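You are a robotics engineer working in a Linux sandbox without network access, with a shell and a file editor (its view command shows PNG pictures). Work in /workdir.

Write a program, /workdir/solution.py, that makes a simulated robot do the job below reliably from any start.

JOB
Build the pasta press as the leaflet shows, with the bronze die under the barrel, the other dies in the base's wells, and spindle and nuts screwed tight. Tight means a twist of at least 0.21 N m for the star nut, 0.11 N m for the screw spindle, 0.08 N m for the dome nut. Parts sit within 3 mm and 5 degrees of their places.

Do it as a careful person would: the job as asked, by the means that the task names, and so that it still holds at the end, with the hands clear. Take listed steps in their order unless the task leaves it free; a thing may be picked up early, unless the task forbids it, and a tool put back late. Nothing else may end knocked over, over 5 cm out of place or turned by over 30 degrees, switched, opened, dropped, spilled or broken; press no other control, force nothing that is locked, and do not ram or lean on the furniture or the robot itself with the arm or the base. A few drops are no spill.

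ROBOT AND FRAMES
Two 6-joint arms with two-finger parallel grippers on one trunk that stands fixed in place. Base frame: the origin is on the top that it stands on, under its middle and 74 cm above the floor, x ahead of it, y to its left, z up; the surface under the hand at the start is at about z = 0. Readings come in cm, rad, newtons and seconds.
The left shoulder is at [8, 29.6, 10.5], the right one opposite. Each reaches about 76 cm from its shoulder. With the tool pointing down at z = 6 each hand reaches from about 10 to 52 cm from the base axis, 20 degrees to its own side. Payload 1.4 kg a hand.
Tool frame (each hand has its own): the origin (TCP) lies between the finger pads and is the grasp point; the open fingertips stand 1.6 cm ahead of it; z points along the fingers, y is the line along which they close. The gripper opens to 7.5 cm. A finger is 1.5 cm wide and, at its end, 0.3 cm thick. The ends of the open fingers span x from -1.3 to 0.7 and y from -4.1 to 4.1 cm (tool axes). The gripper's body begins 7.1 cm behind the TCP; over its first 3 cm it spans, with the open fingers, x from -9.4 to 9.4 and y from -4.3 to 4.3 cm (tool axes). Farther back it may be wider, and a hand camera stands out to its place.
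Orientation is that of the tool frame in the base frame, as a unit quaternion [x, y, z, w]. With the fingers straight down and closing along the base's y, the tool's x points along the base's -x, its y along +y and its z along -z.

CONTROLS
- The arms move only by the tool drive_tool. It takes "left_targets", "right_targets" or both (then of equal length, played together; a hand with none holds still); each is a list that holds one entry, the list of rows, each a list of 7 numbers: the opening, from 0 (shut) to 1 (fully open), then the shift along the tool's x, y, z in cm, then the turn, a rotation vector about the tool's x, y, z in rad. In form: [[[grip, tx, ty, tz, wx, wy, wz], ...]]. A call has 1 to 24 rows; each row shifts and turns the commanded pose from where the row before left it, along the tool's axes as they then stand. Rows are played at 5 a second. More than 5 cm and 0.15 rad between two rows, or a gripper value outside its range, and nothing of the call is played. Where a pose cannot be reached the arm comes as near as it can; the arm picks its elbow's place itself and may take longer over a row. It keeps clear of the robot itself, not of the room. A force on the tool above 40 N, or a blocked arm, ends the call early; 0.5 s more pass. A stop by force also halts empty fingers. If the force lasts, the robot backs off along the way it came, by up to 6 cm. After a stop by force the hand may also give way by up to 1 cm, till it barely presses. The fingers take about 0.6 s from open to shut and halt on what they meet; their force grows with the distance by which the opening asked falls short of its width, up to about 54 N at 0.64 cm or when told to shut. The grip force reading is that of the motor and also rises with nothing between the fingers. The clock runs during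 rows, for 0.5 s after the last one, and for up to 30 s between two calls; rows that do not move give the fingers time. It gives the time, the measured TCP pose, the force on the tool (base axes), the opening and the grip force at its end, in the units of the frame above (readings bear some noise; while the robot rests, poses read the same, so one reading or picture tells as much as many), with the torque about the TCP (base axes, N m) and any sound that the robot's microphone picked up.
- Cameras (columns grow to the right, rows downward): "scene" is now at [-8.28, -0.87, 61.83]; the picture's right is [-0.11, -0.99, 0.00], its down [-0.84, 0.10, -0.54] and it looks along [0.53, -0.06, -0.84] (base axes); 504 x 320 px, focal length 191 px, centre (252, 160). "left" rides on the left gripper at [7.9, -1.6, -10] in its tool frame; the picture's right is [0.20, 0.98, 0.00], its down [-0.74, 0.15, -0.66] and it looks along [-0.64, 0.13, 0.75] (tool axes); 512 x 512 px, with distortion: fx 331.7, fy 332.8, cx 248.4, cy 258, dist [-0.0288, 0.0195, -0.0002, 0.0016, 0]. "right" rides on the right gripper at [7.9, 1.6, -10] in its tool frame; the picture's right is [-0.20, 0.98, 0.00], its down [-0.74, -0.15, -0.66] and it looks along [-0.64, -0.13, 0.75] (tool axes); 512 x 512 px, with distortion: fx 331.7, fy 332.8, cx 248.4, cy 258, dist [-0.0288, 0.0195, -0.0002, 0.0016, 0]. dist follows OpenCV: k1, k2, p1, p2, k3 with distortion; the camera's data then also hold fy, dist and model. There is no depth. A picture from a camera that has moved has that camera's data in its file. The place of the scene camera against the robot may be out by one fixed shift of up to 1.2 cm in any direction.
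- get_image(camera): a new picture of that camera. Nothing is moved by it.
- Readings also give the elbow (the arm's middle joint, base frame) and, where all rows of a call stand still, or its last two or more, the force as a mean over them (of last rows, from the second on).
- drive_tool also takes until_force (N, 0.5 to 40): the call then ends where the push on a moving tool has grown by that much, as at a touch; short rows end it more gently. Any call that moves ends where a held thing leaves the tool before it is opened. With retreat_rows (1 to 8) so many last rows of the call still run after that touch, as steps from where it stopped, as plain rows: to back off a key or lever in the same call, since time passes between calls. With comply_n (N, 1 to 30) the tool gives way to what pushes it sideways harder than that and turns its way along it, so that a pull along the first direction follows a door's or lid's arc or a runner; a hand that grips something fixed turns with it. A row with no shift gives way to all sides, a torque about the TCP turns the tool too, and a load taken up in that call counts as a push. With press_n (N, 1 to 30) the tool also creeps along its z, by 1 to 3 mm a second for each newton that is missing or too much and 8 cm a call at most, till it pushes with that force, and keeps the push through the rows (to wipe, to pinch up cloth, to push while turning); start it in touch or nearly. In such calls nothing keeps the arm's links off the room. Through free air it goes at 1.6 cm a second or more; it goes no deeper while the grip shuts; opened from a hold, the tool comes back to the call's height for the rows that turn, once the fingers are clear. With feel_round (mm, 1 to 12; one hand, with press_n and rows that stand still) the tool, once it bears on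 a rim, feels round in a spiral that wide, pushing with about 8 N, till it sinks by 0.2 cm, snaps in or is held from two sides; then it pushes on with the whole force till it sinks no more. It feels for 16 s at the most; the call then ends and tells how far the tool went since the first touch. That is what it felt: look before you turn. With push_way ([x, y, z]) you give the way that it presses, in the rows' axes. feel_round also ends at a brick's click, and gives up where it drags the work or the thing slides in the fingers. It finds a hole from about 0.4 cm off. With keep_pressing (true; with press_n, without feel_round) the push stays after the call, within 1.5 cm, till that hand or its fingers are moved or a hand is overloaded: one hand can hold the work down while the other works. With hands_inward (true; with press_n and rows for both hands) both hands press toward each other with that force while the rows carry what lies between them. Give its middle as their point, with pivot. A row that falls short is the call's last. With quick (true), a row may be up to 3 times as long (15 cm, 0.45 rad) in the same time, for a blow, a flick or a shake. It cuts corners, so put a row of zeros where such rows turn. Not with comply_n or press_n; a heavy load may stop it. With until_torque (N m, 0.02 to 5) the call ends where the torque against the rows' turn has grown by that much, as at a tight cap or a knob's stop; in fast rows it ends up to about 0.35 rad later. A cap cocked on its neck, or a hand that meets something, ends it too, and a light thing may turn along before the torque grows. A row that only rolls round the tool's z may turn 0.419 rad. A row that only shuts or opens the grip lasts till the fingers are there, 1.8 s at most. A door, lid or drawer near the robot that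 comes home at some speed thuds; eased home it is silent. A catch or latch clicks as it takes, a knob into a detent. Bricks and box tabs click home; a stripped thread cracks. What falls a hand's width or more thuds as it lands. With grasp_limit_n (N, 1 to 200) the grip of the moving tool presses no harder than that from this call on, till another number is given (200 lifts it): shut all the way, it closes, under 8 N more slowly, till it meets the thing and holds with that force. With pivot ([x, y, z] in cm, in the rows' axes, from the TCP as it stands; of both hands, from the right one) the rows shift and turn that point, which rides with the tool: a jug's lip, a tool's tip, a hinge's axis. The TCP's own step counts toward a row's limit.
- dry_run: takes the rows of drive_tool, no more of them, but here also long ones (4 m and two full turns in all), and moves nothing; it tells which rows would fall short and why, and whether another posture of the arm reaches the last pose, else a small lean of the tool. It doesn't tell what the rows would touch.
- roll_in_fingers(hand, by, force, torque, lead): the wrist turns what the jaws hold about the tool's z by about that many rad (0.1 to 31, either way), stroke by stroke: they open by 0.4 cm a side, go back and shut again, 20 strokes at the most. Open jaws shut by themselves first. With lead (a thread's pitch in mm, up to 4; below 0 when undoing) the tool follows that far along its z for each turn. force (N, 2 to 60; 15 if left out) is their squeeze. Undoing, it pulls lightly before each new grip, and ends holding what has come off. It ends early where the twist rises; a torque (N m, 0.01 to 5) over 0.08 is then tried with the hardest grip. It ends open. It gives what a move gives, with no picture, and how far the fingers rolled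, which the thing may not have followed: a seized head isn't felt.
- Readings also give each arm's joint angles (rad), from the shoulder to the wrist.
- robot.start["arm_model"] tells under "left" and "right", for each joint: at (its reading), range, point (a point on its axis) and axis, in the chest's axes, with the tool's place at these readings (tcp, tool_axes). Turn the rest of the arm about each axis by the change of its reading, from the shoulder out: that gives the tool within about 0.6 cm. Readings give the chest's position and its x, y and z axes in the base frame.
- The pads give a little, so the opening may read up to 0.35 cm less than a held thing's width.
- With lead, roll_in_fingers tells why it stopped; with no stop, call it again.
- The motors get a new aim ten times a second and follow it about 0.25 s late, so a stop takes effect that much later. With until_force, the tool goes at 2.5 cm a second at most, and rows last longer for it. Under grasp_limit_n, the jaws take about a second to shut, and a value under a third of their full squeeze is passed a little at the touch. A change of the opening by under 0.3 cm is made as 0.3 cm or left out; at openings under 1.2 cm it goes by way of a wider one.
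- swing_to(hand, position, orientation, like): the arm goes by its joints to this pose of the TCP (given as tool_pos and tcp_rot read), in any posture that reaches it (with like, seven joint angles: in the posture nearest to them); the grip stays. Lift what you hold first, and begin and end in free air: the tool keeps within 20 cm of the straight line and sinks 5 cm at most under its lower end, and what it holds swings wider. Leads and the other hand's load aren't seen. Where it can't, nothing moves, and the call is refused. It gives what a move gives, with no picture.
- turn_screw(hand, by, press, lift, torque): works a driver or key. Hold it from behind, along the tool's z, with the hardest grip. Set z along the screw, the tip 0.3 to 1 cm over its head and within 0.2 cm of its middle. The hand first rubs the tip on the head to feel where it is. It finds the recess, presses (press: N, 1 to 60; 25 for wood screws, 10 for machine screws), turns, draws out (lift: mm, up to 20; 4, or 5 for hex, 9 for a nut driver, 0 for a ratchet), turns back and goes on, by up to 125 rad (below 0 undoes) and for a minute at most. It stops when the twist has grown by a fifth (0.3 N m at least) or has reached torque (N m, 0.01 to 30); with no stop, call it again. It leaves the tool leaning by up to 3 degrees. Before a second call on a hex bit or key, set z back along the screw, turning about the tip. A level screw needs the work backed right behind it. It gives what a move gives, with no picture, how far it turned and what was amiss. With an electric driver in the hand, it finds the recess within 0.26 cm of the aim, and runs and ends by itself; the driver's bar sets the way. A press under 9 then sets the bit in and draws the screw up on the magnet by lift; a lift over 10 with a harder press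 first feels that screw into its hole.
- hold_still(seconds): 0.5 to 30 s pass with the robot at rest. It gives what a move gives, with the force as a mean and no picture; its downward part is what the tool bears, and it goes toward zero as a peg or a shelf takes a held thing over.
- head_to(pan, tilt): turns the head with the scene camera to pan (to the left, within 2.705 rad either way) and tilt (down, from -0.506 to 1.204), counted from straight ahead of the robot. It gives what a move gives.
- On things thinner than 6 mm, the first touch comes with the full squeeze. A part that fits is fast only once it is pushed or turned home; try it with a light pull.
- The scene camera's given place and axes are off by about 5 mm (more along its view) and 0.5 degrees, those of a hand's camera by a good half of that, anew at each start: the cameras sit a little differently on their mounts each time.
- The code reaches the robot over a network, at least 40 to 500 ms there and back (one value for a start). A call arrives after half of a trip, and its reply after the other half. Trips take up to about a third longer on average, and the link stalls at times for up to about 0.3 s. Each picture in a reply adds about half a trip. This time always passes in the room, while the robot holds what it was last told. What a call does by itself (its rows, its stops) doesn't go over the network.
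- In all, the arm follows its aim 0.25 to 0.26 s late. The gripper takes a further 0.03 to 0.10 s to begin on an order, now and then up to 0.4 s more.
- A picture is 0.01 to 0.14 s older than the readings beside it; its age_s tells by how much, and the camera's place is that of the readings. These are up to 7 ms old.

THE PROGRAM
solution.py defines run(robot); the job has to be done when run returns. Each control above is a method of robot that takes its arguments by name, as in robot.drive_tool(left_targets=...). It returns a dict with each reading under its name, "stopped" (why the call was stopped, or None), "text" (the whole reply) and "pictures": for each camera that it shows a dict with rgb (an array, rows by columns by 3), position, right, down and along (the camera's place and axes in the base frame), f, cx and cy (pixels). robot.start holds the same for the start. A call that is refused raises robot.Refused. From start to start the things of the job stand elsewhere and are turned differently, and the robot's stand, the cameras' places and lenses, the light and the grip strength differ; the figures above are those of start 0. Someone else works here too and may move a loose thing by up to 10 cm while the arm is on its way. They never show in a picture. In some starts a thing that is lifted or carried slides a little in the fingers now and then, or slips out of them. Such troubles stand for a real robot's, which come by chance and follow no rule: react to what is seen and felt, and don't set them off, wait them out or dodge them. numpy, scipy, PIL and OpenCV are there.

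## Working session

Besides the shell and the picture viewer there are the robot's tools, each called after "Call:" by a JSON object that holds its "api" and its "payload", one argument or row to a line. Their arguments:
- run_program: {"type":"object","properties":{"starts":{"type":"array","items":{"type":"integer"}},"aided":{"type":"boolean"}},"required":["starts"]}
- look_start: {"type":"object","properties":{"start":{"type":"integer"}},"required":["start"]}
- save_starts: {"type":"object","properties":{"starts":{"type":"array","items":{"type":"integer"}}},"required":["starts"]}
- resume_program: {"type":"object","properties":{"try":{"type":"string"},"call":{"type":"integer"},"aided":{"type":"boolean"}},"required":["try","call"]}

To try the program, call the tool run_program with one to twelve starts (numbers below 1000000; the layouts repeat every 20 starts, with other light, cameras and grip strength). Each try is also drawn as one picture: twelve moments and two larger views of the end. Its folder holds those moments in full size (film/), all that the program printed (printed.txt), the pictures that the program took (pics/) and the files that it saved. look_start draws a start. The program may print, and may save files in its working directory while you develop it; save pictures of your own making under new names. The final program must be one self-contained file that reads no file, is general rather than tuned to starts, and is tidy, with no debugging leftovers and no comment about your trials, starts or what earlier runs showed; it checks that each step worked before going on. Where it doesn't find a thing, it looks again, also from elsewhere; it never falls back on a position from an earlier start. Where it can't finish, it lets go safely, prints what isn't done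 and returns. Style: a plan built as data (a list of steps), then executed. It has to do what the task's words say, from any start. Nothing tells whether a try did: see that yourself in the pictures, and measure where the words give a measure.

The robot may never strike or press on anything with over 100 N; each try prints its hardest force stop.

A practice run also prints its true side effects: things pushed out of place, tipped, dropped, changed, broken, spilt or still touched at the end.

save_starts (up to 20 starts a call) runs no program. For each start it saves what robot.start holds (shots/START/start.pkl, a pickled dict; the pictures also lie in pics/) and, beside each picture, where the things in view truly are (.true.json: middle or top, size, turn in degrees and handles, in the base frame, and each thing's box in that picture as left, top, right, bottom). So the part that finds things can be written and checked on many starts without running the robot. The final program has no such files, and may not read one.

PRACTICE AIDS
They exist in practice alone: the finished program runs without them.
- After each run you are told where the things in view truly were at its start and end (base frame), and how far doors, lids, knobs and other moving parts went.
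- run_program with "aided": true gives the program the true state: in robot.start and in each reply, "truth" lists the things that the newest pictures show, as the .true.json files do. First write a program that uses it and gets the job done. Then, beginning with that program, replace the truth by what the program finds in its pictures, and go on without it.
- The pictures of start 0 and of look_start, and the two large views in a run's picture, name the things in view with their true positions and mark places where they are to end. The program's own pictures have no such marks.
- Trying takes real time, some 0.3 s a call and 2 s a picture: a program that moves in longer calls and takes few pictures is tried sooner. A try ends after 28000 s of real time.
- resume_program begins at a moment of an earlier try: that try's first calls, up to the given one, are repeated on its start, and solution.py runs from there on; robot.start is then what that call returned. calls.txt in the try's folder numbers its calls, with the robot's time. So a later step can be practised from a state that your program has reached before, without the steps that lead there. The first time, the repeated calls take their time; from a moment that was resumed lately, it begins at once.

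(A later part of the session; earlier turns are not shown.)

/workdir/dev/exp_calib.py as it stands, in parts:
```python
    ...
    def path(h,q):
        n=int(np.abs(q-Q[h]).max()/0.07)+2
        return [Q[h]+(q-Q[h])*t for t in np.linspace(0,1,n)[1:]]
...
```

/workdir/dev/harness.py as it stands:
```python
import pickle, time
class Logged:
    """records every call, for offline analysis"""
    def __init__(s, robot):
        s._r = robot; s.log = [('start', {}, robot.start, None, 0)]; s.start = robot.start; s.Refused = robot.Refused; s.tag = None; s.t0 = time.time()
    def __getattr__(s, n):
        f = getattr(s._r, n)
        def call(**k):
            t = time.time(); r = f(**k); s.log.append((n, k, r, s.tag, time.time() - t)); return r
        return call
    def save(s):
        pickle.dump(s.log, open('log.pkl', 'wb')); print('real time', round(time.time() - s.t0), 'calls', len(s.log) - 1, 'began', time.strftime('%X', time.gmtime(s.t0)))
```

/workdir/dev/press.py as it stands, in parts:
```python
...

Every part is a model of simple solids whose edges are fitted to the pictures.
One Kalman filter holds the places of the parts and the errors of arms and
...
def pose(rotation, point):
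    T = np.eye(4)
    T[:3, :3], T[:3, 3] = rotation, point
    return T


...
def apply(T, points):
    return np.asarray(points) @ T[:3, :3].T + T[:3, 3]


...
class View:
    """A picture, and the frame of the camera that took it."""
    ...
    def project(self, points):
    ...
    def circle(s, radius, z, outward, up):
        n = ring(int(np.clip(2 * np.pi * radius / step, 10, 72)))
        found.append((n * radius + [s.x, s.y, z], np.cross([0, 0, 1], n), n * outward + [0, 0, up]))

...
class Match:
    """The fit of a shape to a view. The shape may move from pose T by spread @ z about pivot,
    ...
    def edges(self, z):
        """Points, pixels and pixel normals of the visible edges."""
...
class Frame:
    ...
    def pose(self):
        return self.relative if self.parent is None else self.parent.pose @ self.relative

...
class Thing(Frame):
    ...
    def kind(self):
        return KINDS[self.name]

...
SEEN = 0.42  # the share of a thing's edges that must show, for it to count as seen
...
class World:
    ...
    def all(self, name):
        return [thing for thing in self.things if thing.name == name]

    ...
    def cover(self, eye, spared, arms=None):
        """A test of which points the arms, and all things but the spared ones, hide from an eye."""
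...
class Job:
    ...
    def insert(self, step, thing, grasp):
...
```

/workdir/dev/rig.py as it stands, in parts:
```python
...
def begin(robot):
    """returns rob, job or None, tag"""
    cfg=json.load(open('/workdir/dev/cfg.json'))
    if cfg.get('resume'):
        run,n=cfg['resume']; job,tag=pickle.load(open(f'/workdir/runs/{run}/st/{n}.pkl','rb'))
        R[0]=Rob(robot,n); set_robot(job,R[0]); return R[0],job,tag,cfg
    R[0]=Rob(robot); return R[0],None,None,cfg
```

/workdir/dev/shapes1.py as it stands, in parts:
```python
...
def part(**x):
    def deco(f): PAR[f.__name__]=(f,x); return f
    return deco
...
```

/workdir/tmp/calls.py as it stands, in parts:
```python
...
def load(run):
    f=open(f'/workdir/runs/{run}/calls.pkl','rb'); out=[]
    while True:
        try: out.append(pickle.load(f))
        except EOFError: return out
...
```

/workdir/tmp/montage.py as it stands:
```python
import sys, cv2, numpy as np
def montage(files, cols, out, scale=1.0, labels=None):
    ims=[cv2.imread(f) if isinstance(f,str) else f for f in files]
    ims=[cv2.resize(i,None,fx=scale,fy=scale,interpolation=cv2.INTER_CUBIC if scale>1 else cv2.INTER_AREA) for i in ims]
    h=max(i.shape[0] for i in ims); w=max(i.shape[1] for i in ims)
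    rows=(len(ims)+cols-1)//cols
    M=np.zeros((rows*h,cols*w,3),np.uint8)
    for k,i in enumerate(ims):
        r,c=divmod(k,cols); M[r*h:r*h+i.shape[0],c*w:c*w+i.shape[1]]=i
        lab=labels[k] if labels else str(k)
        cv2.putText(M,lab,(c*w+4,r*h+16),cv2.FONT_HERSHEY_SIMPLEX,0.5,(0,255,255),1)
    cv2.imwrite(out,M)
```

View /workdir/runs/024_start101/film.png

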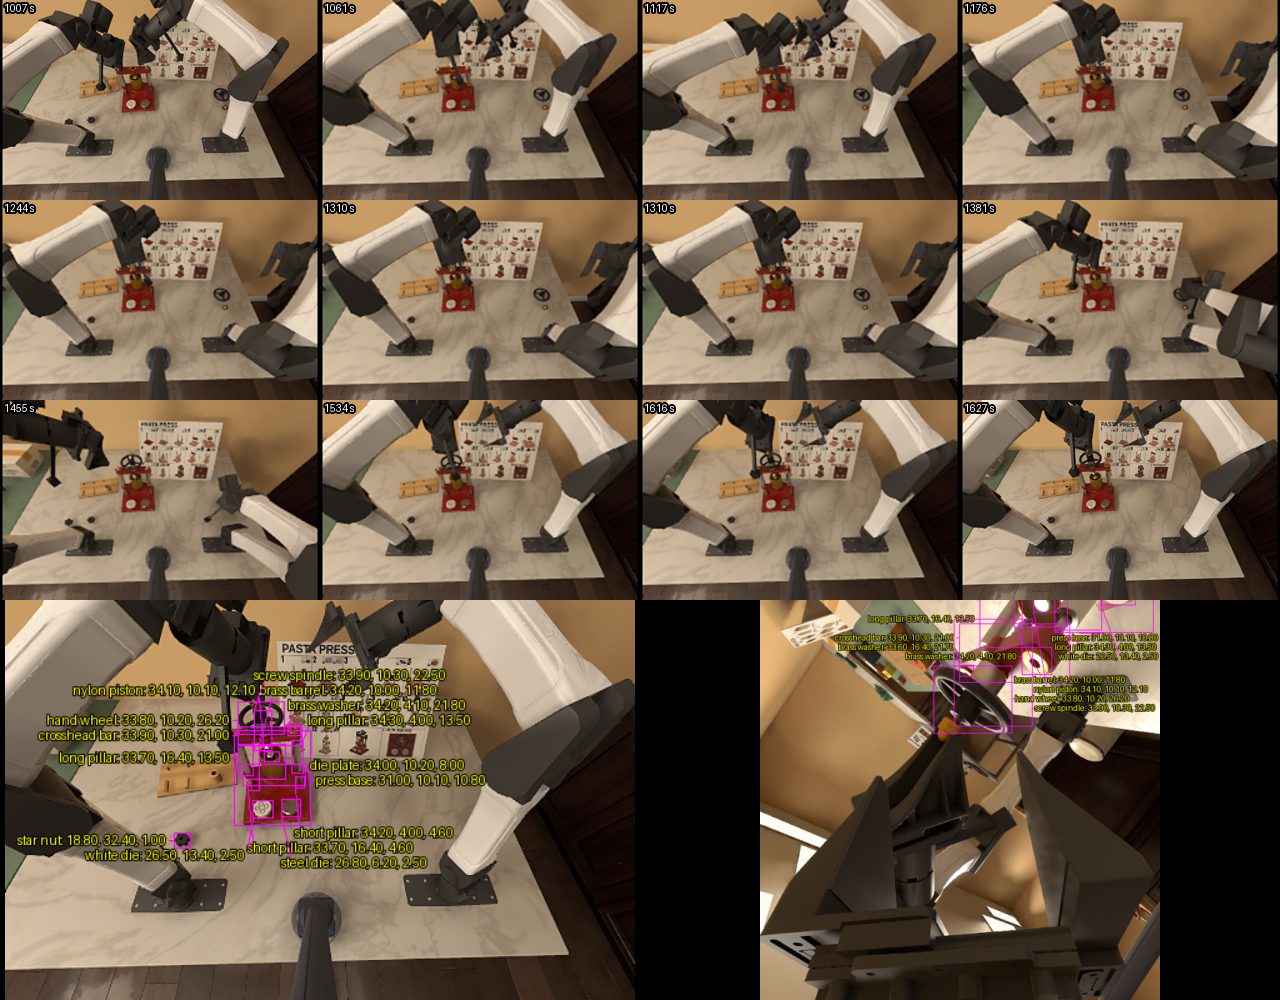

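```bash
cd /workdir && cat > tmp/a.py <<'E'
import sys; sys.path.insert(0,'/workdir/tmp')
from calls import *
C=load('024_start101'); t0=C[0][2]['t']; 
for name,k,r,n in C[1:]:
    dt=r.get('t',t0)-t0; t0=r.get('t',t0)
    if 479<=n<=492 or 560<=n<=570 or 624<=n<=636: print(n,name,round(dt,1),round(r['real'],1),len(k.get('left_targets',k.get('right_targets',[[]]))[0]),r.get('left_grip_width'),r.get('right_grip_width'))
    if n>=696 and r.get('truth') and name=='get_image': print(n,[(t['name'],t['centre'],t['foot_top_z']) for t in r['truth'] if t['name'] in('dome nut','hand wheel','screw spindle','crosshead bar')])
E
python3 tmp/a.py | cut -c1-220; cat tmp/ov.py
```

```text
479 drive_tool 3.3 2.9 10 3.28 7.5
480 swing_to 0.9 1.0 0 3.28 7.5
481 drive_tool 4.3 4.8 18 4.77 7.5
482 get_image 0.0 1.3 0 None None
483 drive_tool 1.7 1.5 2 4.77 7.5
484 drive_tool 2.1 3.5 7 4.77 7.5
485 get_image 0.0 1.3 0 None None
486 drive_tool 3.3 2.0 9 4.77 7.5
487 drive_tool 1.6 2.4 2 3.12 7.5
488 drive_tool 2.9 5.1 11 3.12 7.5
489 drive_tool 0.9 1.5 1 3.12 7.5
490 swing_to 0.9 1.3 0 3.12 7.5
491 drive_tool 5.6 8.2 24 3.12 7.5
492 drive_tool 5.8 8.4 24 3.12 7.5
560 get_image 0.0 3.3 0 None None
561 drive_tool 6.8 15.7 21 4.73 7.5
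562 drive_tool 1.4 5.8 1 3.1 7.5
563 drive_tool 4.1 25.1 17 3.1 7.5
564 drive_tool 5.6 10.5 21 4.71 7.5
565 drive_tool 1.3 5.8 1 3.1 7.5
566 drive_tool 4.1 22.6 17 3.1 7.5
567 drive_tool 5.6 9.8 21 4.71 7.5
568 drive_tool 1.4 5.5 1 3.12 7.5
569 drive_tool 4.1 23.9 17 3.12 7.5
570 get_image 0.0 1.7 0 None None
624 drive_tool 2.6 8.2 2 4.71 7.5
625 drive_tool 4.0 4.1 15 4.71 4.0
626 get_image 0.0 1.1 0 None None
627 drive_tool 1.7 1.3 2 4.71 4.0
628 drive_tool 1.7 1.7 5 4.71 4.0
629 get_image 0.0 1.2 0 None None
630 drive_tool 3.2 2.5 9 4.71 4.0
631 drive_tool 2.5 2.2 9 4.71 4.0
632 drive_tool 2.5 2.8 9 4.71 4.0
633 drive_tool 1.0 1.5 2 4.71 2.51
634 drive_tool 2.3 2.2 8 4.71 2.51
635 drive_tool 3.3 4.5 12 4.71 2.51
636 swing_to 0.9 1.7 0 4.71 2.51
697 [('crosshead bar', [34.0, 10.2, 19.3], [18.2, 20.3]), ('hand wheel', [33.9, 10.2, 24.5], [23.3, 25.7])]
698 [('crosshead bar', [34.0, 10.2, 19.3], [18.2, 20.3]), ('hand wheel', [33.9, 10.2, 24.5], [23.3, 25.7])]
701 [('crosshead bar', [34.0, 10.2, 19.3], [18.2, 20.3]), ('hand wheel', [34.0, 10.2, 24.5], [23.3, 25.7])]
702 [('crosshead bar', [34.0, 10.2, 19.3], [18.2, 20.3]), ('hand wheel', [34.0, 10.2, 24.5], [23.3, 25.7])]
704 [('crosshead bar', [34.0, 10.2, 19.3], [18.2, 20.3]), ('hand wheel', [33.9, 10.1, 24.5], [23.3, 25.7])]
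705 [('crosshead bar', [34.0, 10.2, 19.3], [18.2, 20.3]), ('hand wheel', [33.9, 10.1, 24.5], [23.3, 25.7])]
707 [('crosshead bar', [34.0, 10.2, 19.3], [18.2, 20.3]), ('hand wheel', [34.0, 10.1, 24.5], [23.3, 25.7])]
708 [('crosshead bar', [34.0, 10.2, 19.3], [18.2, 20.3]), ('hand wheel', [34.0, 10.1, 24.5], [23.3, 25.7])]
710 [('crosshead bar', [34.0, 10.2, 19.3], [18.2, 20.3]), ('hand wheel', [34.0, 10.1, 24.5], [23.3, 25.7])]
711 [('crosshead bar', [34.0, 10.2, 19.3], [18.2, 20.3]), ('hand wheel', [34.0, 10.1, 24.5], [23.3, 25.7])]
714 [('crosshead bar', [34.0, 10.2, 19.3], [18.2, 20.3]), ('hand wheel', [34.1, 10.2, 24.5], [23.2, 25.8])]
715 [('crosshead bar', [34.0, 10.2, 19.3], [18.2, 20.3]), ('hand wheel', [34.1, 10.2, 24.5], [23.2, 25.8])]
717 [('crosshead bar', [33.9, 10.2, 19.3], [18.2, 20.3]), ('hand wheel', [33.9, 10.1, 24.5], [23.3, 25.7])]
718 [('crosshead bar', [33.9, 10.2, 19.3], [18.2, 20.3]), ('hand wheel', [33.9, 10.1, 24.5], [23.3, 25.7])]
722 [('crosshead bar', [33.9, 10.2, 19.3], [18.2, 20.4]), ('hand wheel', [33.9, 10.2, 24.5], [23.3, 25.8])]
723 [('crosshead bar', [33.9, 10.2, 19.3], [18.2, 20.4]), ('hand wheel', [33.9, 10.2, 24.5], [23.3, 25.8])]
727 [('crosshead bar', [33.9, 10.2, 19.6], [18.4, 20.8]), ('hand wheel', [33.8, 10.3, 24.8], [23.5, 26.2])]
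728 [('crosshead bar', [33.9, 10.2, 19.6], [18.4, 20.8]), ('hand wheel', [33.8, 10.3, 24.8], [23.5, 26.2])]
732 [('crosshead bar', [33.9, 10.3, 20.0], [18.8, 21.3]), ('hand wheel', [33.8, 10.3, 25.3], [23.9, 26.7])]
733 [('crosshead bar', [33.9, 10.3, 20.0], [18.8, 21.3]), ('hand wheel', [33.8, 10.3, 25.3], [23.9, 26.7])]
736 [('crosshead bar', [34.0, 10.3, 19.4], [18.2, 20.6]), ('hand wheel', [33.9, 10.3, 24.6], [23.3, 26.0])]
737 [('crosshead bar', [34.0, 10.3, 19.4], [18.2, 20.6]), ('hand wheel', [33.9, 10.3, 24.6], [23.3, 26.0])]
739 [('crosshead bar', [33.9, 10.2, 21.0], [19.8, 22.1]), ('hand wheel', [33.8, 10.2, 26.2], [24.9, 27.5])]
740 [('crosshead bar', [33.9, 10.2, 21.0], [19.8, 22.1]), ('hand wheel', [33.8, 10.2, 26.2], [24.9, 27.5])]
744 [('crosshead bar', [34.0, 10.3, 20.0], [18.9, 21.2]), ('hand wheel', [33.9, 10.3, 25.3], [24.0, 26.6])]
745 [('crosshead bar', [34.0, 10.3, 20.0], [18.8, 21.2]), ('hand wheel', [33.9, 10.3, 25.3], [24.0, 26.6])]
748 [('crosshead bar', [34.0, 10.3, 19.3], [18.2, 20.5]), ('hand wheel', [33.8, 10.3, 24.6], [23.3, 25.9])]
749 [('crosshead bar', [34.0, 10.3, 19.3], [18.2, 20.5]), ('hand wheel', [33.8, 10.3, 24.6], [23.3, 25.9])]
import sys,glob; sys.path.insert(0,'/workdir/tmp')
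from montage import *
a=sys.argv; fs=sorted(glob.glob(f'/workdir/runs/{a[1]}*/ov/*.jpg'))
ids=eval(a[2]); fs=[f for f in fs if int(f[-8:-4]) in ids]
montage(fs,int(a[3]) if len(a)>3 else 3,'/workdir/tmp/m0.png',float(a[4]) if len(a)>4 else .6,[f[-8:-4] for f in fs])
```

```bash
cd /workdir
cat > tmp/zoom.py <<'E'
import sys,glob,pickle,cv2; sys.path.insert(0,'/workdir/dev'); sys.path.insert(0,'/workdir/tmp')
from rig import *
from calls import load
run=glob.glob(f'/workdir/runs/{sys.argv[1]}*')[0]; ids=eval(sys.argv[2]); name=sys.argv[3]; half=int(sys.argv[4]) if len(sys.argv)>4 else 70; z=float(sys.argv[5]) if len(sys.argv)>5 else 0
f=open(run+'/looks.pkl','rb'); L={}
while True:
    try: l=pickle.load(f)
    except EOFError: break
    if l[0] in ids: L[l[0]]=l
P={n:r for nm,k,r,n in load(run.split('/')[-1]) if n in ids}
tiles=[]
for n in ids:
    _,cam,vp,w,sh=L[n]; v=View(P[n]['pictures'][cam],w.head); v.pose=vp
    ts=w.all(name); t=next((t for t in ts if t.parent in w.arms),max(ts,key=lambda t:t.pose[2,3])); c=v.project(apply(t.pose,[0,0,z])); S=400/(2*half)
    M=np.array([[S,0,200-S*c[0]],[0,S,200-S*c[1]]]); 
    if cam!='scene': M=np.array([[-S,0,200+S*c[0]],[0,-S,200+S*c[1]]])
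    im=cv2.warpAffine(v.rgb[:,:,::-1],M,(400,400),flags=cv2.INTER_CUBIC)
    for u,s in zip(w.things,sh):
        if s is None: continue
        for p in Match(v,u.kind.shape,u.pose,np.zeros((6,1)),u.middle,w.cover(v.eye,[u])).edges(np.zeros(1))[1]:
            q=M@[*p,1]; cv2.circle(im,(int(q[0]*16),int(q[1]*16)),18,(0,255,255) if u is t else (0,255,0) if s>SEEN else (255,0,255),-1,cv2.LINE_AA,4)
    cv2.putText(im,f'{n} {cam}',(5,15),0,.5,(255,255,255),1); tiles.append(im)
while len(tiles)%4 and len(tiles)>4: tiles.append(0*tiles[0])
cv2.imwrite('/workdir/tmp/m0.png',np.vstack([np.hstack(tiles[i:i+4]) for i in range(0,len(tiles),4)]))
E
python3 tmp/zoom.py 024 "[501,502,526,527]" spindle 60 1 && cp tmp/m0.png tmp/m1.png && python3 tmp/zoom.py 024 "[710,711,714,715]" "dome nut" 50 0.5 && python3 -c "
import cv2,numpy as np
cv2.imwrite('/workdir/tmp/m0.png',np.vstack([cv2.imread('/workdir/tmp/m1.png'),cv2.imread('/workdir/tmp/m0.png')]))"; grep "look" runs/024_start101/log.txt | awk '$1==501||$1==502||$1==710||$1==711' | cut -c1-330
```

```text
 501 1059.7    look left base 0.66 d0.3; crosshead 0.83 d0.3; spindle 0.63 d0.1; washer 0.87 d0.3
 502 1059.7    look right base 0.81 d0.0; crosshead 0.93 d0.0; barrel 0.83 d0.0; spindle 0.51 d0.4; washer 0.92 d0.1; washer 0.86 d0.1; long pillar 0.98 d0.0
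 710 1547.7    look left base 0.69 d0.8; crosshead 0.81 d0.8; wheel 0.67 d0.8; spindle 0.69 d0.8; dome nut 0.78 d0.2; washer 0.70 d0.9; washer 0.77 d0.8
 711 1547.7    look right base 0.79 d0.1; crosshead 0.88 d0.1; wheel 0.84 d0.1; spindle 0.78 d0.1; dome nut 0.89 d0.4; washer 0.97 d0.1
```

View /workdir/tmp/m0.png

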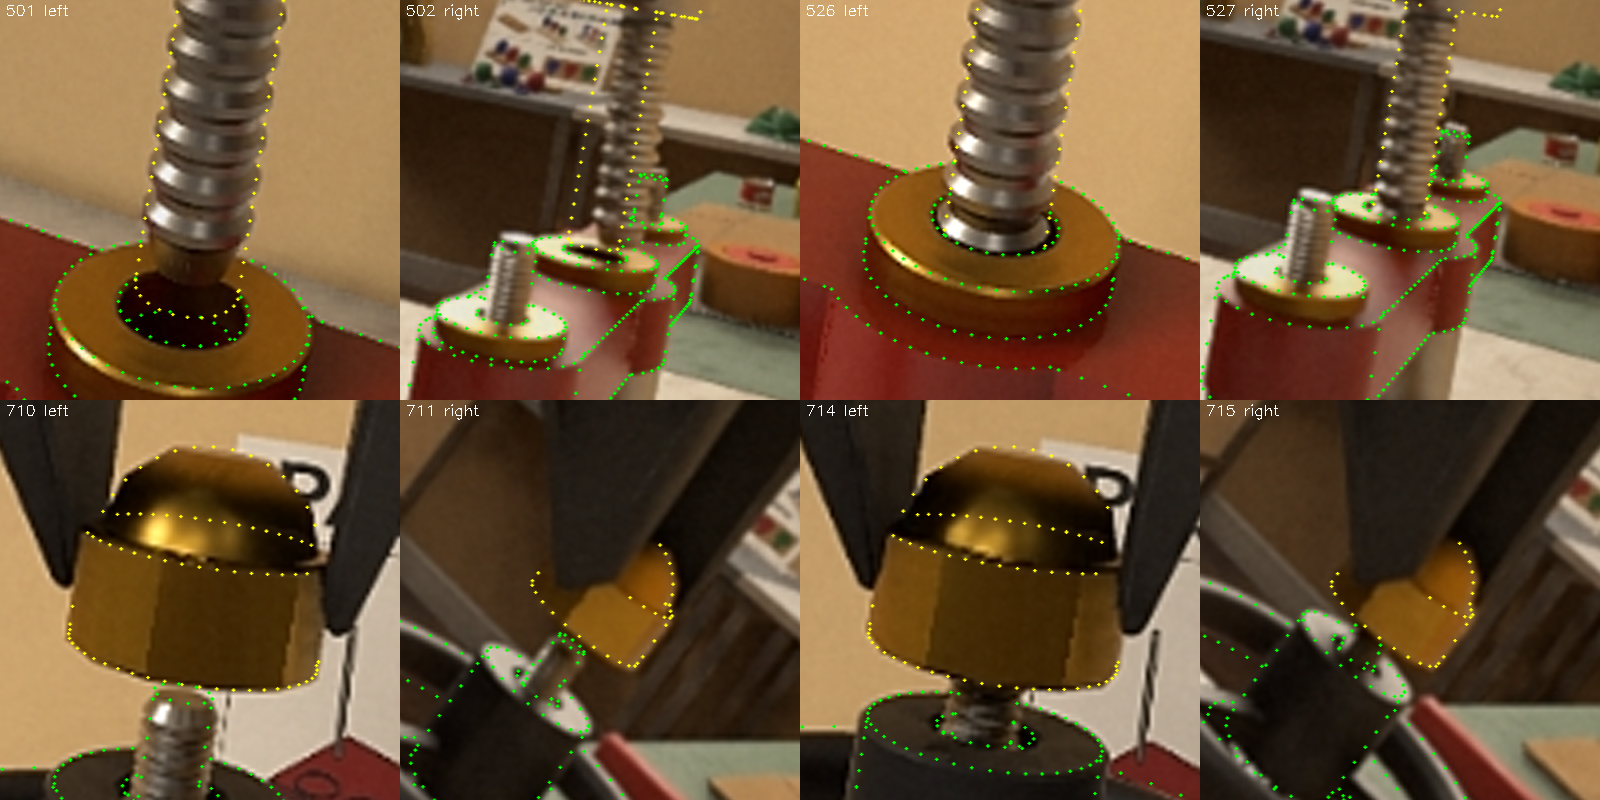

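```bash
cd /workdir
cat dev/collect.py; ls runs/011_start100 runs/011_start100/pics runs/012_start100/pics | head -60; cat tmp/montage.py; python3 - <<'E'
import sys,glob; sys.path.insert(0,'/workdir/tmp')
from montage import *
fs=[f'/workdir/shots/{n}/pics/000_scene.png' for n in range(20)]
montage(fs,4,'/workdir/tmp/m0.png',0.95,[str(n) for n in range(20)])
E
```

```text
from press import *
import press
from harness import Logged
def truth_base(tr):
    b=[t for t in tr if t['name']=='press base'][0]
    return upright(*b['centre'][:2],0,np.radians(b['yaw']+90))@shift(x=3)
def run(robot):
    robot=Logged(robot)
    try: go(robot)
    finally: robot.save()
def go(robot):
    KINDS['leaflet']=Kind((box(10,25,0,30),),1); KINDS['unknown']=Kind((box(30,60,0,7),),1)
    w=World(robot); B=truth_base(robot.start['truth'])
    base=w.add('base',None,B,[.5,.5,0,0,0,.03])
    for a in w.arms: a.rise()
    w.add('leaflet',None,B@shift(17,-22),np.zeros(6)); w.add('unknown',None,B@shift(-5,0),np.zeros(6))
    KINDS['tall']=Kind((box(9,13,0,13),),1)
    pil=[t for t in robot.start['truth'] if 'pillar' in t['name']]
    w.add('tall',None,upright(*np.mean([t['centre'][:2] for t in pil],0),0,np.radians(pil[0]['yaw']+90))@shift(-3),np.zeros(6))
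    for a in w.arms: w.travel(a,a.rest)
    robot.head_to(pan=0.0,tilt=1.05); robot.get_image(camera='scene')
    for a,spots in zip(w.arms,[[(4,38),(6,18),(-16,16),(-15,36)],[(0,-36),(2,-14),(-16,-16),(-15,-36)]]):
        for s in spots:
            p=apply(B,[*s,1.]); pts=p+np.concatenate([ring(8)*8,[[0,0,0]]])
            try:
                q=w.vantage(a,pts,(24,42),lambda eye:(eye[2]-p[2])/norm(eye-p)**1.5,w.all('unknown')+w.all('tall'),[w.other(a).q])
                w.travel(a,q); robot.get_image(camera=a.name); print(a.name,s,q.round(2),a.camera.pose[:3,3].round())
            except Trouble as e: print(s,e)
        robot.get_image(camera='scene')
        w.travel(a,a.rest)
runs/011_start100:
calls.txt
film
film.png
log.pkl
pics
printed.txt
solution.py

runs/011_start100/pics:
000_left.json
000_left.png
000_right.json
000_right.png
000_scene.json
000_scene.png
008_scene.json
008_scene.png

runs/012_start100/pics:
000_left.json
000_left.png
000_right.json
000_right.png
000_scene.json
000_scene.png
008_scene.json
008_scene.png
012_left.json
012_left.png
015_left.json
015_left.png
017_left.json
017_left.png
021_left.json
021_left.png
022_scene.json
022_scene.png
029_right.json
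029_right.png
033_right.json
033_right.png
036_right.json
036_right.png
040_right.json
040_right.png
041_scene.json
041_scene.png
import sys, cv2, numpy as np
def montage(files, cols, out, scale=1.0, labels=None):
    ims=[cv2.imread(f) if isinstance(f,str) else f for f in files]
    ims=[cv2.resize(i,None,fx=scale,fy=scale,interpolation=cv2.INTER_CUBIC if scale>1 else cv2.INTER_AREA) for i in ims]
    h=max(i.shape[0] for i in ims); w=max(i.shape[1] for i in ims)
    rows=(len(ims)+cols-1)//cols
    M=np.zeros((rows*h,cols*w,3),np.uint8)
    for k,i in enumerate(ims):
        r,c=divmod(k,cols); M[r*h:r*h+i.shape[0],c*w:c*w+i.shape[1]]=i
        lab=labels[k] if labels else str(k)
        cv2.putText(M,lab,(c*w+4,r*h+16),cv2.FONT_HERSHEY_SIMPLEX,0.5,(0,255,255),1)
    cv2.imwrite(out,M)
```

View /workdir/tmp/m0.png

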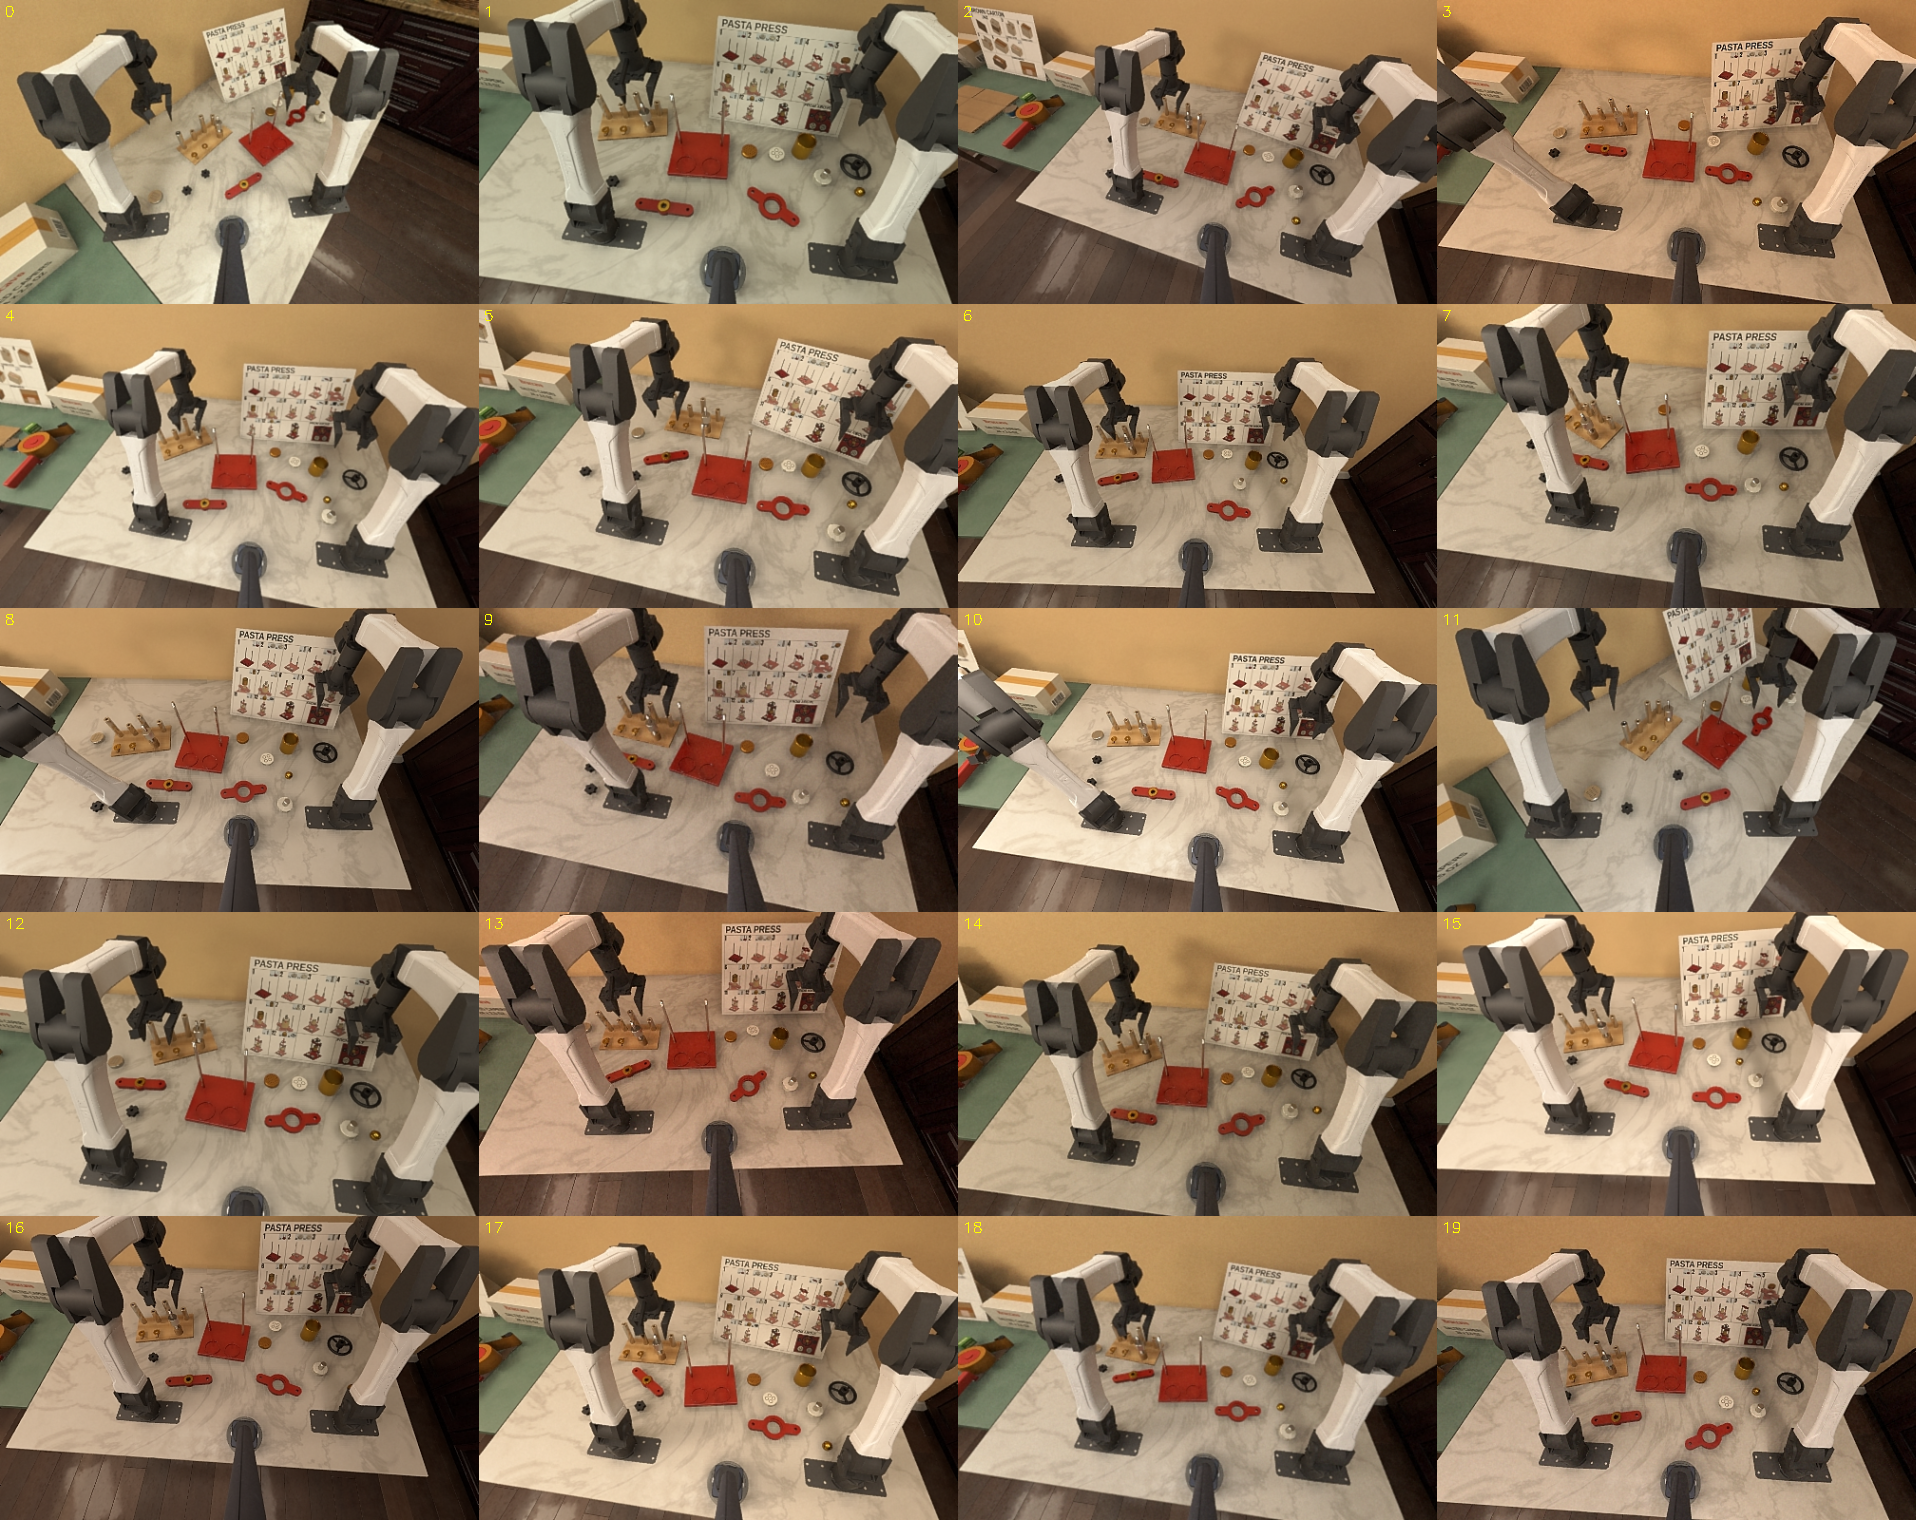

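```bash
cd /workdir && python3 - <<'E'
import sys,glob; sys.path.insert(0,'/workdir/tmp')
from montage import *
fs=[glob.glob(f'/workdir/runs/011_start{n}/pics/0[01][1-9]_scene.png')[0] for n in (100,103,105,108)]
montage(fs,2,'/workdir/tmp/m0.png',1.9,['100','103','105','108'])
import json
for n in range(100,110):
    f=glob.glob(f'/workdir/runs/011_start{n}/pics/0[01][0-9]_scene.json'); print(n,len(f),json.load(open(sorted(f)[-1])))
E
```

```text
100 2 {'position': [-8.58, 0.0, 61.49], 'right': [0.0, -1.0, 0.0], 'down': [-0.8677, 0.0, -0.4971], 'along': [0.4971, 0.0, -0.8677], 'f': 200.2, 'cx': 252.0, 'cy': 160.0, 'age_s': 0.016}
101 2 {'position': [-8.57, 0.01, 61.5], 'right': [0.0014, -1.0, 0.0], 'down': [-0.867, -0.0012, -0.4983], 'along': [0.4983, 0.0007, -0.867], 'f': 212.6, 'cx': 252.0, 'cy': 160.0, 'age_s': 0.048}
102 2 {'position': [-8.58, 0.02, 61.49], 'right': [0.0024, -1.0, 0.0], 'down': [-0.8676, -0.0021, -0.4972], 'along': [0.4972, 0.0012, -0.8676], 'f': 259.5, 'cx': 252.0, 'cy': 160.0, 'age_s': 0.08}
103 2 {'position': [-8.6, 0.02, 61.47], 'right': [0.0025, -1.0, 0.0], 'down': [-0.8682, -0.0021, -0.4962], 'along': [0.4962, 0.0012, -0.8682], 'f': 229.8, 'cx': 252.0, 'cy': 160.0, 'age_s': 0.092}
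104 2 {'position': [-8.58, 0.02, 61.49], 'right': [0.0019, -1.0, 0.0], 'down': [-0.8675, -0.0016, -0.4974], 'along': [0.4974, 0.0009, -0.8675], 'f': 199.9, 'cx': 252.0, 'cy': 160.0, 'age_s': 0.039}
105 2 {'position': [-8.59, -0.0, 61.49], 'right': [-0.0011, -1.0, 0.0], 'down': [-0.8677, 0.0009, -0.4972], 'along': [0.4972, -0.0005, -0.8677], 'f': 208.8, 'cx': 252.0, 'cy': 160.0, 'age_s': 0.039}
106 2 {'position': [-8.58, -0.01, 61.48], 'right': [-0.0005, -1.0, 0.0], 'down': [-0.8676, 0.0004, -0.4973], 'along': [0.4973, -0.0002, -0.8676], 'f': 195.9, 'cx': 252.0, 'cy': 160.0, 'age_s': 0.048}
107 2 {'position': [-8.59, 0.01, 61.48], 'right': [0.0015, -1.0, 0.0], 'down': [-0.8681, -0.0013, -0.4964], 'along': [0.4964, 0.0007, -0.8681], 'f': 208.9, 'cx': 252.0, 'cy': 160.0, 'age_s': 0.045}
108 2 {'position': [-8.59, 0.01, 61.48], 'right': [0.0011, -1.0, 0.0], 'down': [-0.8677, -0.001, -0.4971], 'along': [0.4971, 0.0006, -0.8677], 'f': 205.4, 'cx': 252.0, 'cy': 160.0, 'age_s': 0.045}
109 2 {'position': [-8.59, -0.01, 61.48], 'right': [-0.001, -1.0, 0.0], 'down': [-0.8681, 0.0008, -0.4964], 'along': [0.4964, -0.0005, -0.8681], 'f': 255.1, 'cx': 252.0, 'cy': 160.0, 'age_s': 0.048}
```

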